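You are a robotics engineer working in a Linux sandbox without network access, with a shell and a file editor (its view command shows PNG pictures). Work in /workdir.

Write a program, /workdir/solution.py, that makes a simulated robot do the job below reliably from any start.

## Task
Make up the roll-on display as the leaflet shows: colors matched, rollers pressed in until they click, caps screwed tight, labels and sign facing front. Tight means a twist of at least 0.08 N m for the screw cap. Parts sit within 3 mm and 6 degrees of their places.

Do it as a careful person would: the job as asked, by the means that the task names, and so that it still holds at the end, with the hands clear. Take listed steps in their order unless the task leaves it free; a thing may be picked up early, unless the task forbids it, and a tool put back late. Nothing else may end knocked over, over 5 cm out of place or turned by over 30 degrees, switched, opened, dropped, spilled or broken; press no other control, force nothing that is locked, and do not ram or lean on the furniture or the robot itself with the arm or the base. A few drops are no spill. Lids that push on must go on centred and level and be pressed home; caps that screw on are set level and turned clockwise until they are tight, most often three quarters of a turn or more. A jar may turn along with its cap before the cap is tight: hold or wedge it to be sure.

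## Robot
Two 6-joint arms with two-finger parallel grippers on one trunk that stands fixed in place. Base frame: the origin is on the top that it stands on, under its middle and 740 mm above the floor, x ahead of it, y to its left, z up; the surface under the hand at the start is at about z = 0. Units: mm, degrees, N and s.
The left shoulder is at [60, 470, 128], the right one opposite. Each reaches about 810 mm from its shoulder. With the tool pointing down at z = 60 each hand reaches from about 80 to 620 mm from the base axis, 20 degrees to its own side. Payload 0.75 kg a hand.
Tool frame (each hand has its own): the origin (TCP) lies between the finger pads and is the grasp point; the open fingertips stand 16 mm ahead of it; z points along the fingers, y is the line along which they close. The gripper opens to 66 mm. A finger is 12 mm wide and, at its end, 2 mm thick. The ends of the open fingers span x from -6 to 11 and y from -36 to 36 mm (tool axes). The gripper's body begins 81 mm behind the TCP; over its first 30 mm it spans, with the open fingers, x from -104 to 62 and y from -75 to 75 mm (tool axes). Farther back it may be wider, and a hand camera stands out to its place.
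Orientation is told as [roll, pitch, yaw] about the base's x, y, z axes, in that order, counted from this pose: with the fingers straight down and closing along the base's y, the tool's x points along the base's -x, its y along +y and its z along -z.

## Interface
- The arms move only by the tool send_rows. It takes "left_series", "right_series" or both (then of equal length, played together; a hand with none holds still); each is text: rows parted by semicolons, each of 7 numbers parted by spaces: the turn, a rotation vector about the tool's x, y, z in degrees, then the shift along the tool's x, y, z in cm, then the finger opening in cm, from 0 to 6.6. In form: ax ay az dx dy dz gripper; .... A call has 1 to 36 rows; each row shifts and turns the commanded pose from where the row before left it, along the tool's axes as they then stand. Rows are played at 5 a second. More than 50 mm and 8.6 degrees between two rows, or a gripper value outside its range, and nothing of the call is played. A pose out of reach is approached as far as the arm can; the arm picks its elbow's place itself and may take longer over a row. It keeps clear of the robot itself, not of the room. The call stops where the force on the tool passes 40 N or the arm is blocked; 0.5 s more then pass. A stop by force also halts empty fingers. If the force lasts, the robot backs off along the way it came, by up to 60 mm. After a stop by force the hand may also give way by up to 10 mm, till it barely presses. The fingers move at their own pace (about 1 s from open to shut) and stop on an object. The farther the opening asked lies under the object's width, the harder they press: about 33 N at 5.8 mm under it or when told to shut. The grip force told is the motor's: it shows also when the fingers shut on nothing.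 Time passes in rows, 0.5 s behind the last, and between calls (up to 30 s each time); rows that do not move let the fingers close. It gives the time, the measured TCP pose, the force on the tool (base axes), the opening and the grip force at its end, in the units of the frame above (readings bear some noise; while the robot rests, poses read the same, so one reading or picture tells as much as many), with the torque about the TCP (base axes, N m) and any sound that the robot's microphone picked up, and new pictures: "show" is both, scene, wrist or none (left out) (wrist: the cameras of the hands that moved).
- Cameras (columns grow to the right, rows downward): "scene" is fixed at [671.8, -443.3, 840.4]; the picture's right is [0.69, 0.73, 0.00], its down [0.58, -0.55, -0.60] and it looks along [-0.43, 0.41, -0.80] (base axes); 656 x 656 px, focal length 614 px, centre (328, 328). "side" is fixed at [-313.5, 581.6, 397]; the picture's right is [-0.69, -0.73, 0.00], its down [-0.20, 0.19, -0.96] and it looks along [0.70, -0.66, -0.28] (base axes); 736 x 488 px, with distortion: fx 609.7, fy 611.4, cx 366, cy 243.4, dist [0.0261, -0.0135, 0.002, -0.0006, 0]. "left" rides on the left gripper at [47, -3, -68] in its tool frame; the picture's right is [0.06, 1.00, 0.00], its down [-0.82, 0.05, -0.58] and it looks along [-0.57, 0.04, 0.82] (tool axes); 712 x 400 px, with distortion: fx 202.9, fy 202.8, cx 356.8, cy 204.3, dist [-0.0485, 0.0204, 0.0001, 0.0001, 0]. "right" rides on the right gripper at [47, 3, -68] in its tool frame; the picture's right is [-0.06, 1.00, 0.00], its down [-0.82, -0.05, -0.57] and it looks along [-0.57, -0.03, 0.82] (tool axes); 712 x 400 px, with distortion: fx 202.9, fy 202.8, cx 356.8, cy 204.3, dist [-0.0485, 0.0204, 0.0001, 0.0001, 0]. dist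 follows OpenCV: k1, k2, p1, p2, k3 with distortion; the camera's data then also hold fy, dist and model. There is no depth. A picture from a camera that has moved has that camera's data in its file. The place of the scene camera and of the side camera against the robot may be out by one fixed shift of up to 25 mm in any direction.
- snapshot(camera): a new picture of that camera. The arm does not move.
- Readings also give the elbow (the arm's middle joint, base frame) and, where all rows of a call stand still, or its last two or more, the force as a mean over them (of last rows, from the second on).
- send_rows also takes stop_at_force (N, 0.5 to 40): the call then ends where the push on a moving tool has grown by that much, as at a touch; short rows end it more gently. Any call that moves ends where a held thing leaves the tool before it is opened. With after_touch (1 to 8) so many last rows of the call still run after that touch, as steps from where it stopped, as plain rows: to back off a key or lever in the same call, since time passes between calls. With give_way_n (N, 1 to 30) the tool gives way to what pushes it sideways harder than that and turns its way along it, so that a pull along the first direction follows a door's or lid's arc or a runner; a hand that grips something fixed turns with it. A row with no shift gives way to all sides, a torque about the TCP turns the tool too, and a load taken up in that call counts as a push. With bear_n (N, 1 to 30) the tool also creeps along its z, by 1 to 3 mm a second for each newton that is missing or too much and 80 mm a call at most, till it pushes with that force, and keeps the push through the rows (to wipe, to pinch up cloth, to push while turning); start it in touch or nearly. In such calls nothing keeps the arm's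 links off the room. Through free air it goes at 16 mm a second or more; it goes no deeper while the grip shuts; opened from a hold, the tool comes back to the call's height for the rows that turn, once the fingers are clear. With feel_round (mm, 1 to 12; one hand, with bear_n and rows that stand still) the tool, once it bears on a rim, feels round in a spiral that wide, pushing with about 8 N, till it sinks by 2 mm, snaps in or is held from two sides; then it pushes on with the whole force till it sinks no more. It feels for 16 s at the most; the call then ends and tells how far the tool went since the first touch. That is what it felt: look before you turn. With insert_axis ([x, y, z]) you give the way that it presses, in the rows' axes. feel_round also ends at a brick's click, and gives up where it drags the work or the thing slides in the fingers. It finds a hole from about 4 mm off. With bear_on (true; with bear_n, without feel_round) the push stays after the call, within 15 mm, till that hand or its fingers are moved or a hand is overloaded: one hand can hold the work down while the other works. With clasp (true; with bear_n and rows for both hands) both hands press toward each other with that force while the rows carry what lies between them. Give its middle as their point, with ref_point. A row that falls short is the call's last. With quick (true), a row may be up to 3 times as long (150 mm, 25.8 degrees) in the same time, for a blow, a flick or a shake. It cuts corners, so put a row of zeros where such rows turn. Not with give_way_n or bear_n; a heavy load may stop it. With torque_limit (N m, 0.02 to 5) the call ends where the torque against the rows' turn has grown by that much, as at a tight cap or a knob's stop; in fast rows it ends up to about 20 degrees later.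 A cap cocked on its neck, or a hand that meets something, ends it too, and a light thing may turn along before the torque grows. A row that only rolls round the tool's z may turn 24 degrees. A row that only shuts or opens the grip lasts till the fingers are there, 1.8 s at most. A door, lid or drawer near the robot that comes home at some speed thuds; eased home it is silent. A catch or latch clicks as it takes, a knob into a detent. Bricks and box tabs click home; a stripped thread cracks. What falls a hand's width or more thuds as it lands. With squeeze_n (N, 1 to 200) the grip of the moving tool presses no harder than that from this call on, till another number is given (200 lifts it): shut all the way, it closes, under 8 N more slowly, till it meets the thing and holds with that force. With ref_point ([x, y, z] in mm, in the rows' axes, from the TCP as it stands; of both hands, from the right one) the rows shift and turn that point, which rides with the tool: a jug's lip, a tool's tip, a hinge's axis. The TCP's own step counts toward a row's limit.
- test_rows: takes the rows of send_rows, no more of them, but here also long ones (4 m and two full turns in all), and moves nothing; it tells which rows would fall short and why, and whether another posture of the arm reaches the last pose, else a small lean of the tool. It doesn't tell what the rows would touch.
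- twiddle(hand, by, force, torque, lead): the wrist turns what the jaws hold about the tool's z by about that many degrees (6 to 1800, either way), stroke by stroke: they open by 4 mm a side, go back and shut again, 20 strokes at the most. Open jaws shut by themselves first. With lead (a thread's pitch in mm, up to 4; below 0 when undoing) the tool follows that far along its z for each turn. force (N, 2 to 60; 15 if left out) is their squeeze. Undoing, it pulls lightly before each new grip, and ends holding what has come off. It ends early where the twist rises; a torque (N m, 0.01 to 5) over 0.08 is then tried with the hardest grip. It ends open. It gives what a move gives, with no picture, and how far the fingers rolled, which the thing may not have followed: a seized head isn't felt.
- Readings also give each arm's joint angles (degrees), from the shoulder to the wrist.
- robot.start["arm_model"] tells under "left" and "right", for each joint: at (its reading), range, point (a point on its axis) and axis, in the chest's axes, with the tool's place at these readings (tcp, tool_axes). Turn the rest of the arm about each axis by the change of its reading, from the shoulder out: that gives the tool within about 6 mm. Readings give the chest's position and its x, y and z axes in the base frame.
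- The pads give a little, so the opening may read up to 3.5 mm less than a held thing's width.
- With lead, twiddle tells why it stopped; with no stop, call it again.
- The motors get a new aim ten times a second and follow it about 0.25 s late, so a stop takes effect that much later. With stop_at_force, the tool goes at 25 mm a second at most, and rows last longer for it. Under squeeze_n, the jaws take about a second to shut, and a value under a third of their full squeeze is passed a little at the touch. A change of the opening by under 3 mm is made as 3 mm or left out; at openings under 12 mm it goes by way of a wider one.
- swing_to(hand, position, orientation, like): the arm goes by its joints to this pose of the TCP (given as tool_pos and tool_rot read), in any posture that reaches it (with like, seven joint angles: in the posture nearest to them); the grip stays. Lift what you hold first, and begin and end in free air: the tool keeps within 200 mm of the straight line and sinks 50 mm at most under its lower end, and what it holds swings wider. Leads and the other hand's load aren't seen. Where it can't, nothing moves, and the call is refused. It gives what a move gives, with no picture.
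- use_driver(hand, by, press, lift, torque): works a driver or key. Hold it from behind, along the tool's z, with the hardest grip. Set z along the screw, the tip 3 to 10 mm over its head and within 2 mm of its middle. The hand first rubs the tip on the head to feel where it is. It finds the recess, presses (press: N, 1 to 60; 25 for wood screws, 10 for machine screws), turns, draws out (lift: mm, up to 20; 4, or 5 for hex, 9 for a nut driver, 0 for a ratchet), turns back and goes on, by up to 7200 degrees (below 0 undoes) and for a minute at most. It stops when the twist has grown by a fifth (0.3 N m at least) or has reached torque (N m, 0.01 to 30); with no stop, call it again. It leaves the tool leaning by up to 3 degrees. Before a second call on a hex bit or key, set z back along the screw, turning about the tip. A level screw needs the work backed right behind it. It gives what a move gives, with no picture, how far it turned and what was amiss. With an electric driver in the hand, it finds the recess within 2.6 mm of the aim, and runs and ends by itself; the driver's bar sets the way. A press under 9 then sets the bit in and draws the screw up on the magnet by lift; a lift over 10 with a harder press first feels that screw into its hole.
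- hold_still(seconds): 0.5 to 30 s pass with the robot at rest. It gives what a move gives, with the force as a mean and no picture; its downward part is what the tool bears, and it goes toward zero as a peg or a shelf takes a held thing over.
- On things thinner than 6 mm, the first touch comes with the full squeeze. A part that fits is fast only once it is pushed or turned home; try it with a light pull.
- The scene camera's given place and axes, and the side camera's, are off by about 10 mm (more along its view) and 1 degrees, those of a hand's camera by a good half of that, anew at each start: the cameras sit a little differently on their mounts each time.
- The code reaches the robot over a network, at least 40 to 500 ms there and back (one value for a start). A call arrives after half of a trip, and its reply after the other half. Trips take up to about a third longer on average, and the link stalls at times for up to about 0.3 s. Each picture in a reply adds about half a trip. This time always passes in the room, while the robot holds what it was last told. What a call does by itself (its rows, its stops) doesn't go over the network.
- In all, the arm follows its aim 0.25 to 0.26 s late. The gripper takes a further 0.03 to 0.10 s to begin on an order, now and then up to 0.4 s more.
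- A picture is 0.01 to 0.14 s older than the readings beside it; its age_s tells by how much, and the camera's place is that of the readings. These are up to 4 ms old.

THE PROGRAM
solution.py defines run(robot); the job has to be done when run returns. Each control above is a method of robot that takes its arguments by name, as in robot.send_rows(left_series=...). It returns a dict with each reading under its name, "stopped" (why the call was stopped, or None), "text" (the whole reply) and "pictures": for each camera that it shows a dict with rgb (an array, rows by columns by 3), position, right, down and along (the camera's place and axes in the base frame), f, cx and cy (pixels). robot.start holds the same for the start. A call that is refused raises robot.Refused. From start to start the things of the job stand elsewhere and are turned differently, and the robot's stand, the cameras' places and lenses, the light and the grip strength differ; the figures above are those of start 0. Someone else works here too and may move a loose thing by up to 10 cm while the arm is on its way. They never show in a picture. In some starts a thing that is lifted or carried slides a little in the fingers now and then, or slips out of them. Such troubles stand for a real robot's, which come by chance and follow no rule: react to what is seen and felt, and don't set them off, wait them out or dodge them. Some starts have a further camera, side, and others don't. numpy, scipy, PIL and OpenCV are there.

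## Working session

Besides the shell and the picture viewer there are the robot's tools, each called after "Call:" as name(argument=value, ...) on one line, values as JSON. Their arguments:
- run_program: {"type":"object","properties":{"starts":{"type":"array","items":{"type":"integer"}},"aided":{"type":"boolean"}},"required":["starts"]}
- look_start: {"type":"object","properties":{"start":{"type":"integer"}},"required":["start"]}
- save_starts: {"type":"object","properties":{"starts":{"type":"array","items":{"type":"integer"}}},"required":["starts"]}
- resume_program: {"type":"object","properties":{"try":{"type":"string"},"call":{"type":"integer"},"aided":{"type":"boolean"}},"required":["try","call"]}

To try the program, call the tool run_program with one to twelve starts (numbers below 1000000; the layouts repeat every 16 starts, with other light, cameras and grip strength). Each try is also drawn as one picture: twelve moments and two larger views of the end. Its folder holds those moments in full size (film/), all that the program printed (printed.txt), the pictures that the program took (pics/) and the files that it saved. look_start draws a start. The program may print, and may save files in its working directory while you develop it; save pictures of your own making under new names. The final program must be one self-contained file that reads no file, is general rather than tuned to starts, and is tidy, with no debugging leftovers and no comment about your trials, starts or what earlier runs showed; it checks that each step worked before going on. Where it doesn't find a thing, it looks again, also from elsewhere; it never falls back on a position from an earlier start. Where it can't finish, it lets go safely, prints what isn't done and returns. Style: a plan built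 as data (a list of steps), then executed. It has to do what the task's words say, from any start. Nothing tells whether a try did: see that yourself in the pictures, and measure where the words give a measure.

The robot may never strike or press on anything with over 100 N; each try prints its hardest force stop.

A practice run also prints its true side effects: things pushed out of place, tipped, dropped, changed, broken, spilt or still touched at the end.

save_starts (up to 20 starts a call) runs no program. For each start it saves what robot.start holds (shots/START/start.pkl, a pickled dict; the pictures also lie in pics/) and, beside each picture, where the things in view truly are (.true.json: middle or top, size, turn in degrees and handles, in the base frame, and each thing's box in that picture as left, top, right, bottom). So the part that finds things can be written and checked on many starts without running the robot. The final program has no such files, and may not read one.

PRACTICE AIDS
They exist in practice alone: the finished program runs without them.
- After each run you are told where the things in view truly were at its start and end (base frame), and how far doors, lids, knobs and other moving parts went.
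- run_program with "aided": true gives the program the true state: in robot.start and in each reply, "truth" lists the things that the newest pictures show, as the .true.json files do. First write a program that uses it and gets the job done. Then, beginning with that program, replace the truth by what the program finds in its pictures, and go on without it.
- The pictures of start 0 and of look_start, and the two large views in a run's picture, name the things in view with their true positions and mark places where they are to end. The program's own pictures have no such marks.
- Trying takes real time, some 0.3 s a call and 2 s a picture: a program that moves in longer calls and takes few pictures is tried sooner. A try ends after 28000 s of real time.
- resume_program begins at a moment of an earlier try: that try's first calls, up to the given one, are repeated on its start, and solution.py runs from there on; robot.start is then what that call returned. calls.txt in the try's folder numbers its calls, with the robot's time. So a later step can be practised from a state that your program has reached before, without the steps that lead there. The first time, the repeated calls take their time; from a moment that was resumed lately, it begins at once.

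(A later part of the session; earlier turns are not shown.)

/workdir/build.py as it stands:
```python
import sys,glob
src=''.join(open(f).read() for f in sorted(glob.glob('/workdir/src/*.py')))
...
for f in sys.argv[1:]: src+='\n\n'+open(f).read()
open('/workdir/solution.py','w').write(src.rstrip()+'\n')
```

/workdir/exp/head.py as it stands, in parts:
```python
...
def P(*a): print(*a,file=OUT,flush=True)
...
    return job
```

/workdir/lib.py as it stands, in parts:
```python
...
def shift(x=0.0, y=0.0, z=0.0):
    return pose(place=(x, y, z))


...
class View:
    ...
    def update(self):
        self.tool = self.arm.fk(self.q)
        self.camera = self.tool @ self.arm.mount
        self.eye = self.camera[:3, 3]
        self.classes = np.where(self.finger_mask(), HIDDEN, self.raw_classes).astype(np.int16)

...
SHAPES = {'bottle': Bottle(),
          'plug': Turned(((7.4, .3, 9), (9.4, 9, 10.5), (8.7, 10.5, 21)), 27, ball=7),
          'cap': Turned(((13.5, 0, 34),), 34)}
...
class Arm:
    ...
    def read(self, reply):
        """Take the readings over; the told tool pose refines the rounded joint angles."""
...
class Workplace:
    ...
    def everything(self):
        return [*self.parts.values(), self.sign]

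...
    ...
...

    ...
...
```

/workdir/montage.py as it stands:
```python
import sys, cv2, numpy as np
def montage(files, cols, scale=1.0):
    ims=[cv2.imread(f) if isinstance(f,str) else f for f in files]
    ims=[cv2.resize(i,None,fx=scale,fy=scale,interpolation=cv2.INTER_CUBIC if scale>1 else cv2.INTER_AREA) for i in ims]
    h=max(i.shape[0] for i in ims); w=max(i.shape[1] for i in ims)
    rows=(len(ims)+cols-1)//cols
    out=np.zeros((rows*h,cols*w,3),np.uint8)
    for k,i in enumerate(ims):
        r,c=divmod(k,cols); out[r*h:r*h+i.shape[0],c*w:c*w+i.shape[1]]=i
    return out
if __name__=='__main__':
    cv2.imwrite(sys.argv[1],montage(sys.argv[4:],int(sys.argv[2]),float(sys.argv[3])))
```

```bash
            boxes = [((-20, low, 0), (20, high, RACK_TOP)) for high, low in ends.reshape(-1, 2)] + [
                ((RACK_FRONT, -RACK_HALF, 0), (-POCKET_HALF, RACK_HALF, RACK_TOP)),
                ((POCKET_HALF, -RACK_HALF, 0), (RACK_BACK, RACK_HALF, RACK_TOP)),
                ((-14, -RACK_HALF - 22, 0), (14, RACK_HALF + 22, POCKET_FLOOR - 2)),
                ((STRIP_X - 21, -155, 0), (STRIP_X + 21, 155, STRIP_TOP))]
            things += [block(self.rack, *box) for box in boxes]
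        return things

    def obstacles(self, arm=None, without=()):
        """Fixtures and parts, and with an arm given also the other arm."""
        things = self.fixtures() + [b for part in self.lying_about() if part not in without for b in part.blocks()]
        for other in self.arms:
            if arm not in (None, other):
                frames = other.frames(other.q)
                things += [block(frames[1], (-50, -55, 0), (70, 55, 340)), block(frames[2], (-50, -50, -50), (50, 50, 320)),
                           block(frames[6], (-110, -80, -240), (70, 80, -60)), block(frames[6], (-30, -60, -60), (35, 60, 20))]
                if other.held:
                    things += other.held.blocks(frames[6] @ other.grasp)
        return things

    def risks(self):
        """Where a loose thing would be in the way if someone had moved it unseen."""
        loose = [part for part in self.lying_about() if not part.seated]
        return [block(standing(*part.middle[:2]), (-125, -125, -200), (125, 125, 2 * part.middle[2] + 4), 125)
                for part in loose]

    # ------------------------------------------------------------------------ moving in free air

    def travel(self, arm, q):
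        """Bring an arm, with what it holds, to joint angles by a clear way."""
        load = level = None
        if arm.held:
            load = carried(arm.grasp, arm.held.balls())
            upright = all((arm.fk(end) @ arm.grasp)[2, 2] > .95 for end in (arm.q, q))
            level = arm.grasp[:3, 2] if upright and arm.held.kind in ('bottle', 'sign') else None
        arm.follow(find_route(arm, q, self.obstacles(arm), self.risks(), load, level), 22 if arm.held else 35)

    def try_to_go(self, arm, T):
        """Go to a pose, or to one a little higher or nearer; tells whether that was possible."""
        inward = unit((arm.shoulder - T[:3, 3]) * [1, 1, 0])
        poses = pose(place=[inward * d + Z * h for h in (0, 30, 60) for d in (0, 20, 45, 80)]) @ T
        for q in arm.ik(poses):
            if not np.isnan(q).any() and arm_clearance(arm, q, OPEN, self.obstacles(arm)) > 5:
                try:
                    self.travel(arm, q)
                    return True
                except Trouble:
                    if arm.aim is None:
                        raise
        return False

    def park(self, arm):
        T = tool_pose((300, 450 * arm.side, 270))
        if norm(arm.tool[:3, 3] - T[:3, 3]) > 20:
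            self.travel(arm, arm.ik(T))

    def make_room(self, arm):
        for other in self.arms:
            if other is not arm and not other.held:
                self.park(other)

    # ------------------------------------------------------------------------ looking

    def prepare(self, view):
        """Keep the rack's color patches from being taken for parts."""
        for color, y in enumerate(POCKET_Y):
            view.hide(apply(self.rack, [(PATCH_X + a, y + b, RACK_TOP) for a in (-9, 9) for b in (-24, 24)]), color)
        return view

    def in_sight(self, eyes, point, things):
        rays = point + np.linspace(.02, .75, 50)[:, None] * (eyes[..., None, :] - point)
        return clearance(np.concatenate([rays, np.ones_like(rays[..., :1])], -1), things) > 0

    def look(self, arm):
        """Take a picture, and note which loose parts it misses at their places."""
        view = self.prepare(arm.look())
        for part in self.lying_about():
            if part.kind in SHAPES and not (part.seated or part.missed) and norm(part.middle - view.eye) < 300:
                score, pixels = overlap(view, part.kind, part.color, part.pose)
                around = part.middle + np.array([X, -X, Y, -Y, Z]) * 8
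                if pixels > 80 and score < .03 and (view.classes_of(around) != HIDDEN).all():
                    things = self.obstacles(arm, [part]) + (arm.held.blocks(arm.tool @ arm.grasp) if arm.held else [])
                    part.missed = all(self.in_sight(view.eye, point, things) for point in around)
                    note('missed?', part.name, part.missed) #D
        return view

    def look_at(self, point, wish, without=(), arms=None, distances=(125, 165, 215)):
        """A picture of a point, from the direction that costs least by wish(directions to the eye)."""
        azimuth, slant, distance = (grid.ravel() for grid in np.meshgrid(
            np.arange(0, 360, 20) * DEG, np.array([8, 25, 42, 58, 72]) * DEG, np.array(distances, float)))
        turns = spin(Z, azimuth) @ spin(Y, 12 * DEG - slant) @ pose(FINGERS_DOWN)
        towards = apply(spin(Z, azimuth) @ spin(Y, -slant), [Z])[:, 0]
        eyes, options = point + towards * distance[:, None], []
        free = self.in_sight(eyes, point, self.obstacles(without=without))
        for arm in arms or self.arms:
            tools = pose(place=eyes) @ turns @ pose(place=-arm.mount[:3, 3])
            q = arm.ik(tools)
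            good = free & ~np.isnan(q).any(1)
            gaps = arm_clearance(arm, q[good], OPEN, self.obstacles(arm if arms else None))
            costs = (wish(towards[good]) + distance[good] / 120 + .4 * posture_cost(q[good]) + .12 * norm(q[good] - arm.q)
                     + .3 * np.maximum(120 - tools[good, 2, 3], 0) / 30 + np.where(gaps < 12, np.inf, 6 / np.maximum(gaps, 1)))
            options += [(cost, arm, joints) for cost, joints in zip(costs, q[good]) if np.isfinite(cost)]
        for _, arm, q in sorted(options, key=lambda option: option[0])[:8]:
            self.make_room(arm)
            try:
                arm.grip = OPEN if arm_clearance(arm, arm.q, OPEN, self.obstacles(arm)) > 3 else arm.grip
                self.travel(arm, q)
                return self.look(arm)
            except Trouble:
                if arm.aim is None:
                    raise
        raise Trouble('there is no place to look from')

    def survey(self, arm, stations, look):
        self.make_room(arm)
        views = []
        for x, y, tilt, opening in stations:
            if self.try_to_go(arm, tool_pose((x, y * arm.side, 235), 0, tilt * DEG)):
                arm.grip = opening if not self.calibrated else OPEN
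                arm.fingers(arm.grip)
                views.append(look(arm))
        return views

    # ------------------------------------------------------------------------ finding

    def find_fixtures(self, views):
        def free(points):
            off_rack = (np.abs(apply(inv(self.rack), points)[..., :2] - (10, 0)) > (55, 185)).any(-1)
            return off_rack & (points[..., 0] > 200) & (points[..., 0] < 600)

        for view in views:
            view.update()
            self.prepare(view)
        self.leaflet, self.holder = find_leaflet(views, self.rack), find_holder(views, free)

    def set_up(self):
        """Calibrate both arms at the rack, and find the fixtures and the parts."""
        def sight(new):
            views.extend(new)
            for view in new:
                view.update()
                rough = spot_rack(view)
                exact = rough and camera_from_rack(view, rough[1], (8, 4, 2.5, 2))
                if exact:
                    sightings.append((view, *exact))
                    self.rack = rough[0] if self.rack is None else self.rack

        views, sightings, finger_views = [], [], []
        for stations in (SURVEY, SECOND_SURVEY):
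            for arm in self.arms:
                new = self.survey(arm, stations, Arm.look)
                finger_views += new if stations is SURVEY else []
                fit_mount(arm, [view for view in finger_views if view.arm is arm])
                sight(new)
            if sightings:
                self.rack = calibrate(self.arms, self.rack, sightings, finger_views)
                self.find_fixtures(views)
                if self.holder is not None and self.leaflet is not None:
                    break
        if not sightings:
            raise Trouble('the rack is not to be seen')
        for arm in self.arms[::-1]:
            self.make_room(arm)
            for x, y, z, *angles in RACK_VIEWS:
                yaw, tilt, roll = np.multiply(angles, (arm.side, 1, arm.side)) * DEG
                place = (self.rack[0, 3] + x, y * arm.side + min(self.rack[1, 3], 0) * (arm.side < 0) / 2, z)
                if self.try_to_go(arm, tool_pose(place, yaw, tilt, roll)):
                    sight([arm.look()])
        if min(sum(view.arm is arm for view, *_ in sightings) for arm in self.arms) < 4:
            raise Trouble('the rack was seen too seldom to calibrate the arms')
        self.rack = calibrate(self.arms, self.rack, sightings, finger_views)
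        self.find_fixtures(views)
        self.calibrated = True
        note('cal', [sum(view.arm is arm for view, *_ in sightings) for arm in self.arms], self.rack[:2, 3], [a.offsets / DEG for a in self.arms]) #D
        if self.holder is not None:
            self.sign.pose, self.sign.missed = self.holder @ shift(z=SIGN_FOOT), False
        self.find_parts(views, list(self.parts.values()))
        self.find_missed()

    def may_lie(self, part, place):
        """Whether a place is on the table and not taken by a known thing of the part's color."""
        known = [other.middle for other in self.lying_about()
                 if other is not part and other.color == part.color and not other.missed]
        at_leaflet = self.leaflet is not None and (apply(inv(self.leaflet), place)[0] > 0
                                                   and abs(apply(inv(self.leaflet), place)[1]) < LEAFLET_HALF)
        return (-60 < place[0] < 680 and abs(place[1]) < 610 and not at_leaflet
                and all(norm((place - other)[:2]) > 19 for other in known))

    def find_parts(self, views, wanted, least=.45):
        """Look for parts in views; those of one color can't share a place."""
        def apart(choice):
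            places = [middle_of(part.kind, T)[:2] for part, (_, T) in zip(group, choice) if T is not None]
            return all(norm(a - b) > 19 for a, b in itertools.combinations(places, 2))

        for color in range(6):
            group = [part for part in wanted if part.color == color]
            options = [search_part(views, part.kind, color, self.ground, lambda place: self.may_lie(part, place))
                       + [(least, None)] for part in group]
            best = max(filter(apart, itertools.product(*options)), key=lambda choice: sum(c[0] for c in choice))
            for part, (score, T) in zip(group, best):
                if T is not None:
                    part.pose, part.missed, part.views = T, False, best_views(views, part.kind, color, T, 6)
                note('find', part.name, round(score, 2), None if T is None else (part.middle, is_lying(T))) #D

    def find_missed(self):
        """Look for the parts whose places are unknown: near the last place, then everywhere."""
        def missed():
            return [part for part in self.parts.values() if part.missed]

        views = []
        for part in missed():
            if part.pose is not None and part.missed:
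                for direction in (X, -X):
                    views.append(self.look_at(part.middle * [1, 1, 0] + Z * 35,
                                              lambda d: 3 * angle_between(d, Z + .3 * direction), [part], distances=(260, 310)))
                self.find_parts(views, missed(), .55)
        for stations, arm in itertools.product((SECOND_SURVEY, SURVEY), self.arms):
            if missed():
                views += self.survey(arm, stations, self.look)
                self.find_parts(views, missed(), .5)
        for part in missed():
            part.pose, part.missed = None, False


def posture_cost(q):
    """Grows toward the joints' limits and toward a straight wrist."""
    room = np.minimum(q - JOINT_LOW, JOINT_HIGH - q) / DEG
    return ((np.maximum(1 - room / 12, 0) ** 2).sum(-1) + 3 * np.maximum(1 - np.abs(q[..., 4]) / (25 * DEG), 0) ** 2
            + .15 * np.abs(q[..., 3]))
E
cat > src/70_handling.py <<'E'


# ---------------------------------------------------------------------------- grasps and transfers

PAD_X, FINGERTIP = 3.4, 16.6
SPINS = spin(Z, np.arange(24) * 15 * DEG)
WIDTHS = {'bottle': 30.0, 'plug': 18.0, 'cap': 27.0, 'sign': 6.0}
HOVER = 42.0


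def grips(height, depth, tilts, out=0.0):
    """Tool poses in a part's frame, closing along its y, the pads' contact depth mm behind the tips."""
    return np.array([shift(out, 0, height) @ tool_pose((0, 0, 0), 0, tilt * DEG) @ shift(-PAD_X, 0, depth - FINGERTIP)
                     for tilt in tilts])


GRIPS = {'bottle': grips(49, 7, range(-90, 121, 15)),
         'plug': grips(17, 6.5, range(-110, 121, 10)),
         'cap': grips(22, 8, range(-110, 121, 10)),
         'sign': np.concatenate([grips(124, 6, range(0, 61, 10), out) for out in (0, -15, -30)])}


class Leg:
    """One carry: the arm, the tool's pose in the part's frame, and the part's poses at both ends."""

    def __init__(self, cost, arm, grip, source, target):
        self.cost, self.arm, self.grip, self.source, self.target = cost, arm, grip, source, target


class Handling(Workplace):
    """Examines, picks up, carries and sets down any part."""

    def hold_costs(self, arm, part, poses, things, hover=HOVER):
        """Cost of holding a part at poses, for each grip and spin; infinite where it can't be done."""
        tools = poses[..., None, None, :, :] @ SPINS @ GRIPS[part.kind][:, None]
        every = {'bottle': 6, 'sign': 12}.get(part.kind, 1)
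        good = ((np.arange(24) % every == (6 if part.kind == 'sign' else 0)) & (tools[..., 2, 2] < .2)
                & (np.abs(tools[..., 2, 1]) < .3))
        costs, tools = np.full(good.shape, np.inf), tools[good]
        q = arm.ik(tools)
        q = np.stack([q] + [arm.ik(shift(z=h) @ tools, q) for h in (hover / 3, hover)], 1)
        reached = ~np.isnan(q).any((1, 2))
        good[good], q, tools = reached, q[reached], tools[reached]
        gaps = arm_clearance(arm, q, WIDTHS[part.kind] + 9, things[1:]).min(1)
        above_table = clearance(carried(tools, hand_balls(WIDTHS[part.kind] + 9)), things[:1])
        costs[good] = (posture_cost(q).max(1) + 2 * np.abs(q[:, 0] - q[:, 2]).max(1) ** 2 + 3 * np.abs(tools[:, 2, 1])
                       + .8 * np.arccos(-tools[:, 2, 2]) ** 2
                       + np.where((gaps < .8) | (above_table < 0), np.inf, 5 / (np.maximum(gaps, 0) + 1)))
        return costs

    @staticmethod
    def best_leg(arm, part, source, source_costs, target, target_costs):
        """The cheapest grip for both ends; a round part may be spun on the way."""
        if part.kind in ('bottle', 'sign'):
            total = source_costs + target_costs
            g, s = np.unravel_index(total.argmin(), total.shape)
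            return Leg(total[g, s], arm, SPINS[s] @ GRIPS[part.kind][g], source, target)
        total = source_costs.min(1) + target_costs.min(1)
        g = total.argmin()
        return Leg(total[g], arm, GRIPS[part.kind][g],
                   source @ SPINS[source_costs[g].argmin()], target @ SPINS[target_costs[g].argmin()])

    def free_spots(self, part, things):
        """Free places on the table, those in easy reach of both arms first."""
        spots = level_grid(np.arange(100, 420, 20.0), np.arange(-400, 401, 20.0), 0).reshape(-1, 3)
        room = clearance(np.c_[spots + Z * 12, np.zeros(len(spots))][:, None], things[1:])
        costs = 40 / np.maximum(room, 1) + np.abs(spots[:, 1]) / 90 + norm(spots - part.middle) / 600
        chosen = []
        for spot in spots[np.argsort(costs)][np.sort(costs) < 9]:
            if clearance(np.r_[spot + Z * 12, 0][None], things[1:]) > 32 and all(norm(spot - c) > 45 for c in chosen):
                chosen.append(spot)
        return chosen

    def plan_transfer(self, part, goal, liking):
        """The first leg of the best way to the goal, and whether it is the only one.

        liking holds an extra cost at the goal for each grip. Without a goal, any free spot will do.
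        """
        things = self.obstacles(without=[part])
        lift = HOVER + 25 * (part.pose[2, 3] > 4 and not is_lying(part.pose))
        first = {arm: self.hold_costs(arm, part, part.pose, things, lift) for arm in self.arms}
        best, direct = (np.inf, None), False
        if goal is not None:
            last = {arm: self.hold_costs(arm, part, goal, things) + np.reshape(liking, (-1, 1)) for arm in self.arms}
            leg = min((self.best_leg(arm, part, part.pose, first[arm], goal, last[arm]) for arm in self.arms),
                      key=lambda leg: leg.cost)
            best, direct = (leg.cost, leg), True
        for count, spot in enumerate(self.free_spots(part, things)[:14]):
            if best[0] < 6 + .7 * count:
                break
            ways = {'bottle': [(h, False) for h in range(0, 360, 30)], 'sign': [],
                    'plug': [(h, True) for h in range(0, 360, 30)],
                    'cap': [(0, False)] + [(h, True) for h in range(0, 360, 30)]}[part.kind]
            for heading, lying in ways:
                rest = resting(part.kind, *spot[:2], heading * DEG, lying)
                there = {arm: self.hold_costs(arm, part, rest, things) for arm in self.arms}
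                leg = min((self.best_leg(arm, part, part.pose, first[arm], rest, there[arm]) for arm in self.arms),
                          key=lambda leg: leg.cost)
                onward = 0 if goal is None else min(
                    self.best_leg(arm, part, rest, there[arm], goal, last[arm]).cost for arm in self.arms)
                cost = 3 + leg.cost + onward + (lying and part.kind == 'cap')
                if cost < best[0]:
                    best, direct = (cost, leg), False
        if not np.isfinite(best[0]):
            raise Trouble(f'no way to carry the {part.name} was found')
        leg = best[1]
        note('plan', part.name, leg.arm.name, 'direct' if direct else 'relay', round(best[0], 2), 'tilts', [round(np.degrees(np.arctan2(-(T @ leg.grip)[2, 0], -(T @ leg.grip)[2, 2]))) for T in (leg.source, leg.target)], 'q', leg.arm.ik(leg.source @ leg.grip) / DEG, leg.arm.ik(leg.target @ leg.grip) / DEG, leg.target[:3, 3]) #D
        return leg, direct

    # ------------------------------------------------------------------------ examining

    def locate(self, part):
        """Find a part's exact pose in a close picture."""
        for _ in range(4):
            if part.pose is None:
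                part.missed = True
            if any(other.missed for other in self.parts.values()):
                self.find_missed()
            if part.pose is None:
                raise Trouble(f'the {part.name} is not to be found')
            slant = 35 * DEG if part.kind == 'bottle' else 0
            view = self.look_at(part.middle, lambda d: 2 * np.abs(angle_between(d, Z) - slant), [part])
            found = search_part([view], part.kind, part.color, self.ground,
                                lambda place: norm((place - part.middle)[:2]) < 40 and self.may_lie(part, place), CLOSE_UP)
            note('locate', part.name, [(round(s, 2), middle_of(part.kind, T).round(1), is_lying(T)) for s, T in found[:2]]) #D
            part.missed = not found or found[0][0] < .5
            if not part.missed:
                same = norm(middle_of(part.kind, found[0][1]) - part.middle) < 10
                part.pose, part.views = found[0][1], [view] + part.views[:6] * int(same)
                return
        raise Trouble(f'the {part.name} is not where it seemed to be')

    def examine(self, part):
        """Locate a part, and look at it from other sides until its front and its top are known."""
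        self.locate(part)
        kind, color, eyes = part.kind, part.color, []
        for _ in range(6):
            aligned = [(view, fit_part([view], kind, color, part.pose, CLOSE_UP)[0]) for view in part.views]
            if kind == 'bottle':
                if is_lying(part.pose) and neck_evidence(aligned) < 0:
                    part.pose = turned_over(kind, part.pose)
                    continue
                shares = logo_shares(aligned, color)
                note('logo', shares) #D
                unseen = np.isnan(shares)
                if np.nan_to_num(shares).max() > .35 or unseen.sum() == 1:
                    part.pose = part.pose @ Bottle.sides[np.where(unseen, .35, shares).argmax()]
                    return
                if is_lying(part.pose):
                    return
                wanted = (part.pose @ Bottle.sides)[unseen | unseen.sum() == 0, :3, 0] * -1 if False else -(part.pose @ Bottle.sides)[unseen | ~unseen.any(), :3, 0]
            elif is_lying(part.pose):
                evidence = end_evidence(aligned, kind, color)
                note('end', round(evidence, 2)) #D
                if abs(evidence) > 1:
                    if evidence < 0:
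                        part.pose = fit_part(part.views[:1], kind, color, turned_over(kind, part.pose), CLOSE_UP)[0]
                    return
                wanted = np.array([part.pose[:3, 2], -part.pose[:3, 2]])
            else:
                return
            view = self.look_at(part.middle, lambda d: -5 * np.clip(d @ wanted.T, 0, .65).sum(1)
                                + sum(4 * (angle_between(d, eye) < 25 * DEG) for eye in eyes), [part])
            eyes.append(view.eye - part.middle)
            part.views.append(view)
        raise Trouble(f'it is not clear which way the {part.name} faces')

    # ------------------------------------------------------------------------ picking and placing

    def refit(self, views, part, T, spread, frame=None):
        """A part's pose fitted near T, or None where the views don't show it there."""
        if part.kind == 'sign':
            return fit_sign(views, T, spread, T @ shift(z=100) if frame is None else frame)
        T, count = fit_part(views, part.kind, part.color, T, spread, frame)
        score = agreement(views, part.kind, part.color, T)
        note('  refit', part.name, count, round(score, 2)) #D
        return T if count >= 12 and score > .35 else None

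    def widest_opening(self, arm, part, T):
        q = arm.ik(pose(place=np.outer((0, HOVER / 3, HOVER), Z)) @ T, arm.q)
        things = self.obstacles(arm, [part])[1:]
        openings = WIDTHS[part.kind] + np.array([20, 16, 12, 9, 6])
        gaps = np.array([min(arm_clearance(arm, q, opening, things).min(), 6) for opening in openings])
        return openings[np.minimum(gaps, (openings - WIDTHS[part.kind]) / 2).argmax()]

    def pick(self, part, leg):
        """Take a part as planned, with a last look at it on the way down, and lift it."""
        arm, source = leg.arm, leg.source
        self.make_room(arm)
        self.travel(arm, arm.ik(shift(z=HOVER) @ source @ leg.grip, arm.ik(source @ leg.grip)))
        arm.fingers(self.widest_opening(arm, part, source @ leg.grip))
        for height in (HOVER, 18):
            arm.settle(shift(z=height) @ source @ leg.grip, 1.5, 2.5)
            seen = self.refit([self.look(arm)], part, source, CLOSE_UP)
            if seen is None or norm(seen[:3, 3] - source[:3, 3]) > 12:
                part.missed = True
                raise Trouble(f'the {part.name} has left its place')
            if any(other.missed and norm(other.middle - part.middle) < 260 for other in self.lying_about()):
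                raise Trouble('something nearby has been moved')
            note('  hover', log6(seen @ inv(source))[:3] / DEG, seen[:3, 3] - source[:3, 3]) #D
            part.pose = source = seen
        goal = source @ leg.grip
        contact = np.array([PAD_X, 0, FINGERTIP - 6])
        arm.settle(shift(z=12) @ goal, 1.0, 2.5, contact)
        arm.move(goal, 10)
        arm.settle(goal, 1.5, 1.2, contact, 3)
        note('  at', log6(inv(goal) @ arm.tool)[:3] / DEG, apply(arm.tool, contact) - apply(goal, contact), arm.tool[2, 3]) #D
        arm.fingers(0)
        note('  shut', arm.opening, arm.reply[arm.name + '_finger_force']) #D
        pads = pose(place=contact)
        off = log6(inv(pads) @ inv(arm.tool) @ goal @ pads) * [0, 1, 0, 1, 0, 1]
        arm.held, arm.grasp, arm.source = part, pads @ exp6(off) @ inv(pads) @ inv(leg.grip), source
        part.seated, part.views = False, []
        if not -4.5 < arm.opening - WIDTHS[part.kind] < 2.5:
            self.let_go(arm, source)
            raise Trouble(f'the grip on the {part.name} is not right')
        arm.move(shift(z=HOVER + 10 * (part.kind == 'sign')) @ goal, 12)

    def check_grasp(self, arm, views):
        """Measure how the part lies in the fingers now."""
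        part = arm.held
        if arm.opening < WIDTHS[part.kind] - 5:
            part.pose, part.missed, arm.held = arm.tool @ arm.grasp, True, None
            raise Trouble(f'the {part.name} slipped out of the fingers')
        pads = arm.tool @ shift(PAD_X, 0, FINGERTIP - 6)
        seen = self.refit(views, part, arm.tool @ arm.grasp, IN_HAND, pads)
        if seen is None:
            raise Trouble(f'the {part.name} is not seen in the fingers')
        change = log6(inv(pads) @ seen @ inv(arm.tool @ arm.grasp) @ pads) #D
        note('  in hand', change[:3] / DEG, change[3:], arm.opening) #D
        arm.grasp = inv(arm.tool) @ seen

    def carry(self, arm, target, height):
        """Bring the held part over its target."""
        self.travel(arm, self.reach(arm, shift(z=height) @ target @ inv(arm.grasp)))

    @staticmethod
    def reach(arm, T):
        q = arm.ik(T)
        if np.isnan(q).any():
            raise Trouble(f'the {arm.name} arm cannot reach the place')
        return q

    @staticmethod
    def steer(arm, target, across=.7, along=1.5):
        """Bring the held part to a pose, minding its foot."""
        arm.settle(target @ inv(arm.grasp), across, along, arm.grasp[:3, 3])

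    def let_go(self, arm, T=None):
        """Open the fingers a little and lift the hand off."""
        part, tool = arm.held, arm.tool
        part.pose, arm.held = tool @ arm.grasp if T is None else T, None
        arm.fingers(max(self.widest_opening(arm, part, tool), arm.opening + 6))
        arm.move(shift(z=HOVER) @ tool, 12)

    def set_down(self, arm, target):
        """Lower the held part on to a level place."""
        self.carry(arm, target, HOVER)
        self.check_grasp(arm, [self.look(arm)])
        self.steer(arm, shift(z=8) @ target, 2, 2)
        arm.move(shift(z=-.7) @ target @ inv(arm.grasp), 6)
        self.steer(arm, shift(z=-.3) @ target, 3, 1.2)
        note('  down', (arm.tool @ arm.grasp)[:3, 3] - target[:3, 3]) #D
        self.let_go(arm, target)

    def fetch(self, part, goal, liking=0.0):
        """Take a part so that it can be set at the goal, by way of a free spot if need be."""
        for _ in range(4):
            self.examine(part)
            leg, direct = self.plan_transfer(part, goal, liking)
            self.pick(part, leg)
            if direct:
                return leg
            self.set_down(leg.arm, leg.target)
        raise Trouble(f'the {part.name} could not be brought near its place')
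E
python3 - <<'E'
s=open('/workdir/src/70_handling.py').read()
s=s.replace("wanted = (part.pose @ Bottle.sides)[unseen | unseen.sum() == 0, :3, 0] * -1 if False else -(part.pose","wanted = -(part.pose")
open('/workdir/src/70_handling.py','w').write(s)
s=open('/workdir/src/30_parts.py').read()
s=s.replace("ON_TABLE = np.array([.4 * DEG, .4 * DEG, 25 * DEG, 15, 15, .4])\n","""# How far a pose may be off: turns about x, y, z, then shifts along them.
ON_TABLE = np.array([.4 * DEG, .4 * DEG, 25 * DEG, 15, 15, .4])
CLOSE_UP = np.array([.2 * DEG, .2 * DEG, 25 * DEG, 15, 15, .8])
IN_HAND = np.array([.4 * DEG, 4 * DEG, .4 * DEG, 3, .3, 2])
""")
a=s.index('def logo_shares')
s=s[:a]+'''def logo_shares(aligned, color):
    """For each side of a bottle, how much of the logo's spot is not colored; NaN if unseen.

    aligned holds views, each with the bottle's pose as it shows it.
    """
    spot = np.array([(-15.1, y, Bottle.logo + z) for y in range(-4, 5) for z in range(-4, 5)], float)
    rim = np.array([(-15.1, y, z) for y in (-10.5, -9, 9, 10.5) for z in np.arange(43, 54, 1.5)])
    sums, weights = np.zeros(4), np.zeros(4)
    for (view, T), k in itertools.product(aligned, range(4)):
        side = T @ Bottle.sides[k]
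        eye = apply(inv(side), view.eye) - spot.mean(0)
        inner, outer = view.classes_of(apply(side, spot)), view.classes_of(apply(side, rim))
        size = -eye[0] / dot(eye, eye) * 13 * view.focal[0]
        if -unit(eye)[0] > .25 and size > 3.5 and (outer == color).mean() > .7 and (inner != HIDDEN).all():
            sums[k] += size ** 2 * (inner != color).mean()
            weights[k] += size ** 2
    return sums / np.where(weights > 0, weights, np.nan)


def neck_evidence(aligned):
    """Above 0 where a lying bottle's broad foot is at the foot of its pose."""
    corners = np.vstack([apply(side, [(-12, -12, z) for z in (5, 8, 11)]) for side in Bottle.sides])
    return sum(sign * (view.classes_of(apply(way, corners)) == DARK).mean()
               for view, T in aligned for sign, way in ((1, T), (-1, turned_over('bottle', T))))


def end_evidence(aligned, kind, color):
    """Above 0 where a lying plug's ball, or a lying cap's closed end, is at the top of its pose."""
    total = 0.0
    for (view, T), sign in itertools.product(aligned, (1, -1)):
        way = T if sign > 0 else turned_over(kind, T)
        eye = apply(inv(way), view.eye)
        size = min(view.focal[0] / norm(eye), 1.6) ** 2
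        if kind == 'plug' and unit(eye - Z * 24)[2] > -.35:
            classes = view.classes_of(apply(way, np.vstack([Turned.ring(8) * r + Z * 24 for r in (1, 2.5)])))
            total += sign * size * (np.isin(classes, (DARK, PALE)).mean() - (classes == color).mean())
        elif kind == 'cap' and unit(eye)[2] < -.35:
            disc = apply(way, np.vstack([Turned.ring(16) * r for r in (3, 6, 9)]))
            rim = apply(way, Turned.ring(24) * 12.4)
            if (view.classes_of(rim) == color).mean() > .6 and (view.classes_of(disc) != HIDDEN).all():
                inner, outer = (view.colors_at(view.project(p)).max(1) for p in (disc, rim))
                total += sign * size * np.clip((.8 - np.percentile(inner, 35) / np.median(outer)) / .15, -1, 1)
    return total
'''
open('/workdir/src/30_parts.py','w').write(s)
s=open('/workdir/src/40_arm.py').read()
s=s.replace("self.held, self.grasp = None, None","self.held = self.grasp = self.source = None")
open('/workdir/src/40_arm.py','w').write(s)
E
cat > src/80_job.py <<'E'


# ---------------------------------------------------------------------------- the job

class Job(Handling):
    """The steps of the job. Each one checks its result, and may be tried again after a Trouble."""

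    def pocket(self, color, rack=None):
        return (self.rack if rack is None else rack) @ shift(0, POCKET_Y[color], POCKET_FLOOR)

    def rack_in(self, view, point):
        """The rack's pose, moved so that a point of it lies where this view shows it."""
        seen = camera_from_rack(view, inv(self.rack) @ view.camera, (5, 3, 2))
        if seen is None:
            note('  no rack') #D
            return self.rack
        change = apply(view.camera @ inv(seen[0]), point) - apply(self.rack, point)
        note('  rack', change) #D
        return pose(place=change) @ self.rack if norm(change) < 7 else self.rack

    def sink(self, arm, target, rim, lead_in):
        """Lower the held part into an opening whose rim is so high over the target; tells if it went in."""
        for offset in np.array([0 * X, X, -X, Y, -Y, X + Y, -X - Y, X - Y, Y - X]) * lead_in:
            aim = pose(place=offset) @ target
            self.steer(arm, shift(z=rim + 4) @ aim)
            for depth in (1, 5):
                arm.move(shift(z=rim - depth) @ aim @ inv(arm.grasp), 6)
                note('  sink', depth, (arm.tool @ arm.grasp)[:3, 3] - target[:3, 3], arm.reply[arm.name + '_force']) #D
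            if (arm.tool @ arm.grasp)[2, 3] < target[2, 3] + rim - 2.5:
                return True
            arm.move(shift(z=rim + 6) @ aim @ inv(arm.grasp), 6)
        return False

    def stand_bottle(self, color):
        bottle, rim = self.parts['bottle', color], RACK_TOP - POCKET_FLOOR
        arm = self.fetch(bottle, self.pocket(color)).arm
        self.carry(arm, self.pocket(color), HOVER)
        self.steer(arm, shift(z=rim + 12) @ self.pocket(color), 2, 3)
        view = self.look(arm)
        self.check_grasp(arm, [view])
        target = self.pocket(color, self.rack_in(view, (0, POCKET_Y[color], RACK_TOP)))
        if not self.sink(arm, target, rim, 2.0):
            raise Trouble(f'the {bottle.name} does not go into its pocket')
        arm.move(shift(z=5) @ target @ inv(arm.grasp), 8)
        arm.move(target @ inv(arm.grasp), 6)
        note('  home', (arm.tool @ arm.grasp)[:3, 3] - target[:3, 3], arm.reply[arm.name + '_force']) #D
        self.let_go(arm, target)
        bottle.seated = True
E
cat > exp/head.py <<'E'
import sys, pickle, time, copy, traceback, os
np.set_printoptions(precision=1,suppress=True,linewidth=200)
OUT=open('out.txt','w'); T0=time.time()
def P(*a): print(*a,file=OUT,flush=True)
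note=P
class Count:
    def __init__(s,robot,n=0): s.r=robot; s.start=robot.start; s.Refused=robot.Refused; s.n=n
    def __getattr__(s,name):
        def call(**k):
            s.n+=1; r=getattr(s.r,name)(**k)
            extra={x:r[x] for x in r if 'sound' in x or 'hear' in x}
            if extra or r['stopped']: P('   !',s.n,name,extra,r['stopped'])
            return r
        return call
def vdict(v): return dict(arm=v.arm.name,q=v.q,opening=v.opening,rgb=v.rgb,f=v.focal[0],fy=v.focal[1],cx=v.centre[0]+.5,cy=v.centre[1]+.5,dist=v.distortion,tag=getattr(v,'tag',None),held=getattr(v,'held',None))
VIEWS=[]; _look=Arm.look
def look2(a):
    v=_look(a); v.tag=a.robot.n; v.held=a.held and (a.held.kind,a.held.color,a.grasp); VIEWS.append(vdict(v)); P('   pic',len(VIEWS)-1,'call',a.robot.n); return v
Arm.look=look2
def dump(job):
    pickle.dump(dict(rack=job.rack,arms={a.name:(a.mount,a.offsets) for a in job.arms},views=VIEWS,extra={k:p.pose for k,p in job.parts.items()}),open('data.pkl','wb'))
def save_state(job,tag):
    d=dict(n=job.robot.n,job={k:v for k,v in job.__dict__.items() if k not in('robot','arms','parts','sign')},
      arms=[{k:v for k,v in a.__dict__.items() if k not in('robot','reply','held')}|dict(held=a.held and a.held.name) for a in job.arms],
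      parts=[{k:v for k,v in p.__dict__.items() if k!='views'} for p in job.everything()])
    pickle.dump(d,open(f'state_{job.robot.n}.pkl','wb')); P('=====',tag,'call',job.robot.n,'wall',round(time.time()-T0))
def load_state(robot,fn):
    d=pickle.load(open(fn,'rb')); job=Job(Count(robot,d['n'])); job.__dict__.update(d['job'])
    for p,x in zip(job.everything(),d['parts']): p.__dict__.update(x)
    for a,x in zip(job.arms,d['arms']):
        a.__dict__.update(x); a.held=next((p for p in job.everything() if p.name==x['held']),None); a.read(robot.start)
    return job
E
cat > exp/e4.py <<'E'
def run(robot):
    job=Job(Count(robot))
    try:
        job.set_up(); save_state(job,'setup')
        for c in range(6):
            job.stand_bottle(c); save_state(job,f'bottle{c}')
    except Exception: P(traceback.format_exc())
    dump(job)
E
cat > build.py <<'E'
import sys,glob
src=''.join(open(f).read() for f in sorted(glob.glob('/workdir/src/*.py')))
open('/workdir/lib.py','w').write(src+'\n\ndef note(*a): print(*a)\n')
if len(sys.argv)==1: src=''.join(l for l in src.splitlines(True) if not l.rstrip().endswith('#D'))
for f in sys.argv[1:]: src+='\n\n'+open(f).read()
open('/workdir/solution.py','w').write(src.rstrip()+'\n')
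E
python3 build.py exp/head.py exp/e4.py && python3 -c "import lib"
```

```text
(no output)
```

Call:
run_program(starts=[0])

```text
start 0: the program ran to its end; ended at 161 s after 75 calls; force stops 0; side effects: none; picture: runs/014_start0/film.png
truly, at the start (base frame, mm): lavender oil bottle middle [389.0, 362.0, 38.0], turned -126.0 degrees; rose oil bottle middle [455.0, 13.0, 38.0], turned -28.0 degrees; orange oil bottle middle [214.0, 190.0, 38.0], turned 60.0 degrees; lemon oil bottle middle [252.0, 262.0, 38.0], turned 94.0 degrees; mint oil bottle middle [318.0, 281.0, 38.0], turned -136.0 degrees; juniper oil bottle middle [498.0, 329.0, 38.0], turned 65.0 degrees; wooden sign middle [431.0, -367.0, 76.0], turned -83.0 degrees; roller plug middle [92.0, -247.0, 9.0], turned 52.0 degrees; screw cap middle [344.0, -364.0, 17.0], turned -128.0 degrees; roller plug middle [279.0, -177.0, 9.0], turned -29.0 degrees; screw cap middle [142.0, -363.0, 17.0], turned -100.0 degrees; roller plug middle [388.0, 196.0, 9.0], turned -7.0 degrees; screw cap middle [249.0, -263.0, 17.0], turned -86.0 degrees; roller plug middle [463.0, 144.0, 9.0], turned -138.0 degrees; screw cap middle [307.0, -447.0, 17.0], turned -125.0 degrees; roller plug middle [457.0, -81.0, 9.0], turned 33.0 degrees
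truly, at the end (base frame, mm): lavender oil bottle middle [389.0, 362.0, 38.0], turned -126.0 degrees; rose oil bottle middle [455.0, 13.0, 38.0], turned -28.0 degrees; orange oil bottle middle [214.0, 190.0, 38.0], turned 60.0 degrees; lemon oil bottle middle [252.0, 262.0, 38.0], turned 94.0 degrees; mint oil bottle middle [318.0, 281.0, 38.0], turned -136.0 degrees; juniper oil bottle middle [498.0, 329.0, 38.0], turned 65.0 degrees; wooden sign middle [431.0, -367.0, 76.0], turned -83.0 degrees; roller plug middle [92.0, -247.0, 9.0], turned 52.0 degrees; screw cap middle [344.0, -364.0, 17.0], turned -128.0 degrees; roller plug middle [279.0, -177.0, 9.0], turned -29.0 degrees; screw cap middle [142.0, -363.0, 17.0], turned -100.0 degrees; roller plug middle [388.0, 196.0, 9.0], turned -7.0 degrees; screw cap middle [249.0, -263.0, 17.0], turned -86.0 degrees; roller plug middle [463.0, 144.0, 9.0], turned -138.0 degrees; screw cap middle [307.0, -447.0, 17.0], turned -125.0 degrees; roller plug middle [457.0, -81.0, 9.0], turned 33.0 degrees
```

```bash
cd /workdir && grep -v ' pic ' runs/014_start0/out.txt | cut -c1-220
```

```text
cal [11, 11] [352.1 -28.5] [array([-0.2,  0.1,  0.1,  1. , -0.6,  0.9]), array([-0.2, -0.1,  0.2,  0.9, -1.2,  1.7])]
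find lavender bottle 0.84 (array([390.3, 363.7,  37.8]), np.False_)
find lavender plug 0.8 (array([  94.6, -246.3,    9.2]), np.True_)
find lavender cap 0.87 (array([ 346.3, -361.8,   16.6]), np.False_)
find rose bottle 0.84 (array([457.1,  15. ,  38.4]), np.False_)
find rose plug 0.83 (array([ 281. , -176. ,    8.5]), np.True_)
find rose cap 0.8 (array([ 144.2, -361.4,   17.9]), np.False_)
find orange bottle 0.82 (array([215.6, 192.1,  38.9]), np.False_)
find orange plug 0.79 (array([389.6, 197.9,   8.2]), np.True_)
find orange cap 0.93 (array([ 251.9, -261. ,   17.2]), np.False_)
find lemon bottle 0.8 (array([253.6, 263.8,  38.2]), np.False_)
find lemon plug 0.62 (array([468.3, 151. ,   9. ]), np.True_)
find lemon cap 0.91 (array([ 309.9, -445.5,   16.1]), np.False_)
find mint bottle 0.86 (array([319.6, 282. ,  38.6]), np.False_)
find mint plug 0.75 (array([459.2, -79.4,   8.2]), np.True_)
find mint cap 0.89 (array([ 189.5, -282.7,   14.1]), np.True_)
find juniper bottle 0.8 (array([500.2, 331. ,  38.1]), np.False_)
find juniper plug 0.6 (array([426.7,  91.6,   7.4]), np.True_)
find juniper cap 0.88 (array([ 133.5, -306.5,   17.6]), np.False_)
===== setup call 73 wall 61
locate lavender bottle [(np.float64(0.9), array([390.8, 363.8,  38. ]), np.False_), (np.float64(0.57), array([388.8, 374.1,  13.9]), np.True_)]
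logo [ 0.  0.  0. nan]
Traceback (most recent call last):
  File "solution.py", line 1767, in run
    job.stand_bottle(c); save_state(job,f'bottle{c}')
    ~~~~~~~~~~~~~~~~^^^
  File "solution.py", line 1713, in stand_bottle
    arm = self.fetch(bottle, self.pocket(color)).arm
          ~~~~~~~~~~^^^^^^^^^^^^^^^^^^^^^^^^^^^^
  File "solution.py", line 1672, in fetch
    leg, direct = self.plan_transfer(part, goal, liking)
                  ~~~~~~~~~~~~~~~~~~^^^^^^^^^^^^^^^^^^^^
  File "solution.py", line 1483, in plan_transfer
    first = {arm: self.hold_costs(arm, part, part.pose, things, lift) for arm in self.arms}
                  ~~~~~~~~~~~~~~~^^^^^^^^^^^^^^^^^^^^^^^^^^^^^^^^^^^^
  File "solution.py", line 1446, in hold_costs
    gaps = arm_clearance(arm, q, WIDTHS[part.kind] + 9, things[1:]).min(1)
           ~~~~~~~~~~~~~^^^^^^^^^^^^^^^^^^^^^^^^^^^^^^^^^^^^^^^^^^^
  File "solution.py", line 1045, in arm_clearance
    frames = arm.frames(q)
  File "solution.py", line 902, in frames
    return link_frames(self.shoulder, q + self.offsets)
  File "solution.py", line 120, in link_frames
    T = T @ pose(rot(q[..., j, None] * AXES[j]), LINKS[j])
                 ~~~^^^^^^^^^^^^^^^^^^^^^^^^^^^
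  File "solution.py", line 24, in rot
    return Rotation.from_rotvec(np.array(vector, float)).as_matrix()
           ~~~~~~~~~~~~~~~~~~~~^^^^^^^^^^^^^^^^^^^^^^^^^
  File "scipy/spatial/transform/_rotation.pyx", line 1280, in scipy.spatial.transform._rotation.Rotation.from_rotvec
ValueError: Expected `rot_vec` to have shape (3,) or (N, 3), got (43, 3, 3)
```

```bash
cd /workdir && wc -l src/*.py && python3 - <<'E'
s=open('src/10_base.py').read()
s=s.replace('''    return Rotation.from_rotvec(np.array(vector, float)).as_matrix()''','''    vector = np.array(vector, float)
    return Rotation.from_rotvec(vector.reshape(-1, 3)).as_matrix().reshape(vector.shape + (3,))''')
open('src/10_base.py','w').write(s)
E
cat > exp/res.py <<'E'
def run(robot):
    job=load_state(robot,STATE)
    try: go(job)
    except Exception: P(traceback.format_exc())
    dump(job)
E
cat > off.py <<'E'
from dv import *
import lib,time
from dv import _R
np.set_printoptions(precision=1)
def load(fn):
    d=pickle.load(open(fn,'rb')); job=Job(_R); job.__dict__.update(d['job'])
    for p,x in zip(job.everything(),d['parts']): p.__dict__.update(x)
    for a,x in zip(job.arms,d['arms']): a.__dict__.update(x); a.held=None
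    return job
E
python3 build.py; python3 - <<'E'
from off import *
job=load('runs/014_start0/state_73.pkl')
for kind in SHAPES:
  for c in range(6):
    p=job.parts[kind,c]; t=time.time(); goal=job.pocket(c)@shift(z=dict(bottle=0,plug=67,cap=64)[kind])
    lik=0 if kind=='bottle' else np.where(np.arange(-110,121,10)<0,3,0)
    job.plan_transfer(p,goal,lik); print('   ',round(time.time()-t,1)); p.pose=goal; p.seated=True
E
```

```text
  153 src/10_base.py
  293 src/20_view.py
  304 src/30_parts.py
  110 src/35_fixtures.py
  143 src/40_arm.py
   89 src/50_room.py
  310 src/60_scene.py
  275 src/70_handling.py
   48 src/80_job.py
 1725 total
plan lavender bottle left direct 0.42 tilts [1, 0] q [-18.    6.8 115.3   0.6  58.4 -74.1] [-49.9  24.9  86.   -1.   69.4 -51.2] [351.8 116.5   8. ]
    0.4
plan rose bottle left direct 0.66 tilts [15, 15] q [-50.2  45.8  51.9   4.   68.2 -25.3] [-50.8  25.9  85.6 -12.2  57.5  43.1] [351.9  58.5   8. ]
    0.4
plan orange bottle left direct 0.52 tilts [0, 0] q [-61.    1.5 122.1  -0.8  57.2 149.6] [ -57.7   44.1   52.3   -1.    83.9 -149. ] [352.    0.5   8. ]
    0.4
plan lemon bottle left direct 0.84 tilts [14, 15] q [-40.  -10.  136.7 -15.1  44.3  53.1] [-58.3  47.   48.2  -9.2  72.4  32.1] [352.2 -57.5   8. ]
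    0.5
plan mint bottle left direct 1.39 tilts [29, 30] q [-31.1 -11.4 142.9 -21.9  21.6  32.7] [-58.7  49.6  47.2 -18.7  58.5  36.2] [ 352.3 -115.5    8. ]
    0.5
plan juniper bottle left relay 3.99 tilts [0, 0] q [-17.6  26.2  85.4  -0.6  68.6   4.7] [-79.7  28.5  81.6  -1.   70.2 -80.8] [140.   0.   0.]
    0.7/workdir/lib.py:1450: RuntimeWarning: invalid value encountered in arccos
  + .8 * np.arccos(-tools[:, 2, 2]) ** 2
Traceback (most recent call last):
  File "<stdin>", line 7, in <module>
  File "/workdir/lib.py", line 1508, in plan_transfer
    raise Trouble(f'no way to carry the {part.name} was found')
lib.Trouble: no way to carry the lavender plug was found
```

```bash
cd /workdir && sed -i 's/+ .8 \* np.arccos(-tools\[:, 2, 2\]) \*\* 2/+ .8 * angle_between(tools[:, :3, 2], -Z) ** 2/; s/+ .15 \* np.abs(q\[..., 3\]))/+ .15 * np.abs(q[..., 3]) + .04 * q[..., 5] ** 2)/' src/70_handling.py src/60_scene.py && python3 build.py && cat > t6.py <<'E'
from off import *
job=load('runs/014_start0/state_73.pkl')
for kind in SHAPES:
  for c in range(6):
    p=job.parts[kind,c]; t=time.time(); goal=job.pocket(c)@shift(z=dict(bottle=0,plug=67,cap=64)[kind])
    lik=0 if kind=='bottle' else np.where(np.arange(-110,121,10)<0,3,0)
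    if kind=='cap': job.parts['plug',c].pose=None
    if kind!='bottle': job.plan_transfer(p,goal,lik)
    p.pose=goal; p.seated=True
E
python3 t6.py; (echo "STATE='/workdir/runs/014_start0/state_73.pkl'"; cat <<'E'
def go(job):
    for c in range(6):
        job.stand_bottle(c); save_state(job,f'bottle{c}')
E
) > exp/g.py; python3 build.py exp/head.py exp/res.py exp/g.py
```

```text
plan lavender plug right direct 3.2 tilts [-14, 80] q [ 67.3  -6.2 143.4  17.6  47.9  64.4] [ 77.   43.8  81.   70.2 -48.  -53.7] [351.8 116.5  75. ]
plan rose plug right direct 3.7 tilts [-14, 80] q [ 47.5   8.5 124.4  13.8  38.3 127.4] [ 75.2  35.5  97.9  62.1 -50.1 -42.8] [351.9  58.5  75. ]
plan orange plug left direct 3.46 tilts [-14, 80] q [-35.7  31.9  85.5  -7.8  74.8 -27.6] [-72.6  28.1 112.4 -57.3 -53.3  31.4] [352.    0.5  75. ]
plan lemon plug left direct 2.93 tilts [-44, 50] q [-27.1  25.5 110.1 -76.   27.8 -76.9] [-75.6  44.4  58.9  50.9  71.2 -92.6] [352.2 -57.5  75. ]
plan mint plug right relay 8.6 tilts [6, 6] q [44.9 45.1 60.4 -2.3 69.5 10.8] [82.3 31.4 85.3 -7.6 63.7 83.5] [126.5   0.   10.1]Traceback (most recent call last):
  File "/workdir/t6.py", line 8, in <module>
    if kind!='bottle': job.plan_transfer(p,goal,lik)
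                       ~~~~~~~~~~~~~~~~~^^^^^^^^^^^^
  File "/workdir/lib.py", line 1508, in plan_transfer
    raise Trouble(f'no way to carry the {part.name} was found')
lib.Trouble: no way to carry the juniper plug was found
```

Call:
resume_program(try="014_start0", call=73)

```text
start 0: the program ran to its end; ended at 181 s after 21 calls; force stops 0; side effects: ro bottle0 is still touched; picture: runs/015_start0/film.png
truly, at the start (base frame, mm): lavender oil bottle middle [389.0, 362.0, 38.0], turned -126.0 degrees; rose oil bottle middle [455.0, 13.0, 38.0], turned -28.0 degrees; orange oil bottle middle [214.0, 190.0, 38.0], turned 60.0 degrees; lemon oil bottle middle [252.0, 262.0, 38.0], turned 94.0 degrees; mint oil bottle middle [318.0, 281.0, 38.0], turned -136.0 degrees; juniper oil bottle middle [498.0, 329.0, 38.0], turned 65.0 degrees; wooden sign middle [431.0, -367.0, 76.0], turned -83.0 degrees; roller plug middle [92.0, -247.0, 9.0], turned 52.0 degrees; screw cap middle [344.0, -364.0, 17.0], turned -128.0 degrees; roller plug middle [279.0, -177.0, 9.0], turned -29.0 degrees; screw cap middle [142.0, -363.0, 17.0], turned -100.0 degrees; roller plug middle [388.0, 196.0, 9.0], turned -7.0 degrees; screw cap middle [249.0, -263.0, 17.0], turned -86.0 degrees; roller plug middle [463.0, 144.0, 9.0], turned -138.0 degrees; screw cap middle [307.0, -447.0, 17.0], turned -125.0 degrees; roller plug middle [457.0, -81.0, 9.0], turned 33.0 degrees
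truly, at the end (base frame, mm): lavender oil bottle middle [350.0, 115.0, 60.0], turned -89.0 degrees; rose oil bottle middle [455.0, 13.0, 38.0], turned -28.0 degrees; orange oil bottle middle [214.0, 190.0, 38.0], turned 60.0 degrees; lemon oil bottle middle [252.0, 262.0, 38.0], turned 94.0 degrees; mint oil bottle middle [318.0, 281.0, 38.0], turned -136.0 degrees; juniper oil bottle middle [498.0, 329.0, 38.0], turned 65.0 degrees; wooden sign middle [431.0, -367.0, 76.0], turned -83.0 degrees; roller plug middle [92.0, -247.0, 9.0], turned 52.0 degrees; screw cap middle [344.0, -364.0, 17.0], turned -128.0 degrees; roller plug middle [279.0, -177.0, 9.0], turned -29.0 degrees; screw cap middle [142.0, -363.0, 17.0], turned -100.0 degrees; roller plug middle [388.0, 196.0, 9.0], turned -7.0 degrees; screw cap middle [249.0, -263.0, 17.0], turned -86.0 degrees; roller plug middle [463.0, 144.0, 9.0], turned -138.0 degrees; screw cap middle [307.0, -447.0, 17.0], turned -125.0 degrees; roller plug middle [457.0, -81.0, 9.0], turned 33.0 degrees
```

```bash
cd /workdir && grep -v ' pic ' runs/015_start0/out.txt | cut -c1-220
```

```text
locate lavender bottle [(np.float64(0.93), array([389.9, 361.8,  35.4]), np.False_), (np.float64(0.78), array([394.8, 367.8,  14.2]), np.True_)]
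logo [nan nan  0. nan]
logo [ 0.  0.  0. nan]
plan lavender bottle left direct 0.45 tilts [0, 0] q [-18.    7.4 115.   -1.2  58.   15.9] [-49.9  24.9  86.   -1.   69.4 -51.2] [351.8 116.5   8. ]
  refit lavender bottle 18 0.63
  hover [ 0.   0.  -0.5] [1.2 1.9 0.2]
  refit lavender bottle 24 0.71
  hover [-0.  -0.1 -1.4] [ 0.  -1.  -0.7]
  at [ 0.1 -0.1  0.1] [-0.4 -0.7  0.5] 56.04284947338884
  shut 29.1 33.0
Traceback (most recent call last):
  File "solution.py", line 1765, in run
    try: go(job)
         ~~^^^^^
  File "solution.py", line 1773, in go
    job.stand_bottle(c); save_state(job,f'bottle{c}')
    ~~~~~~~~~~~~~~~~^^^
  File "solution.py", line 1718, in stand_bottle
    self.check_grasp(arm, [view])
    ~~~~~~~~~~~~~~~~^^^^^^^^^^^^^
  File "solution.py", line 1627, in check_grasp
    raise Trouble(f'the {part.name} slipped out of the fingers')
<run_path>.Trouble: the lavender bottle slipped out of the fingers
```

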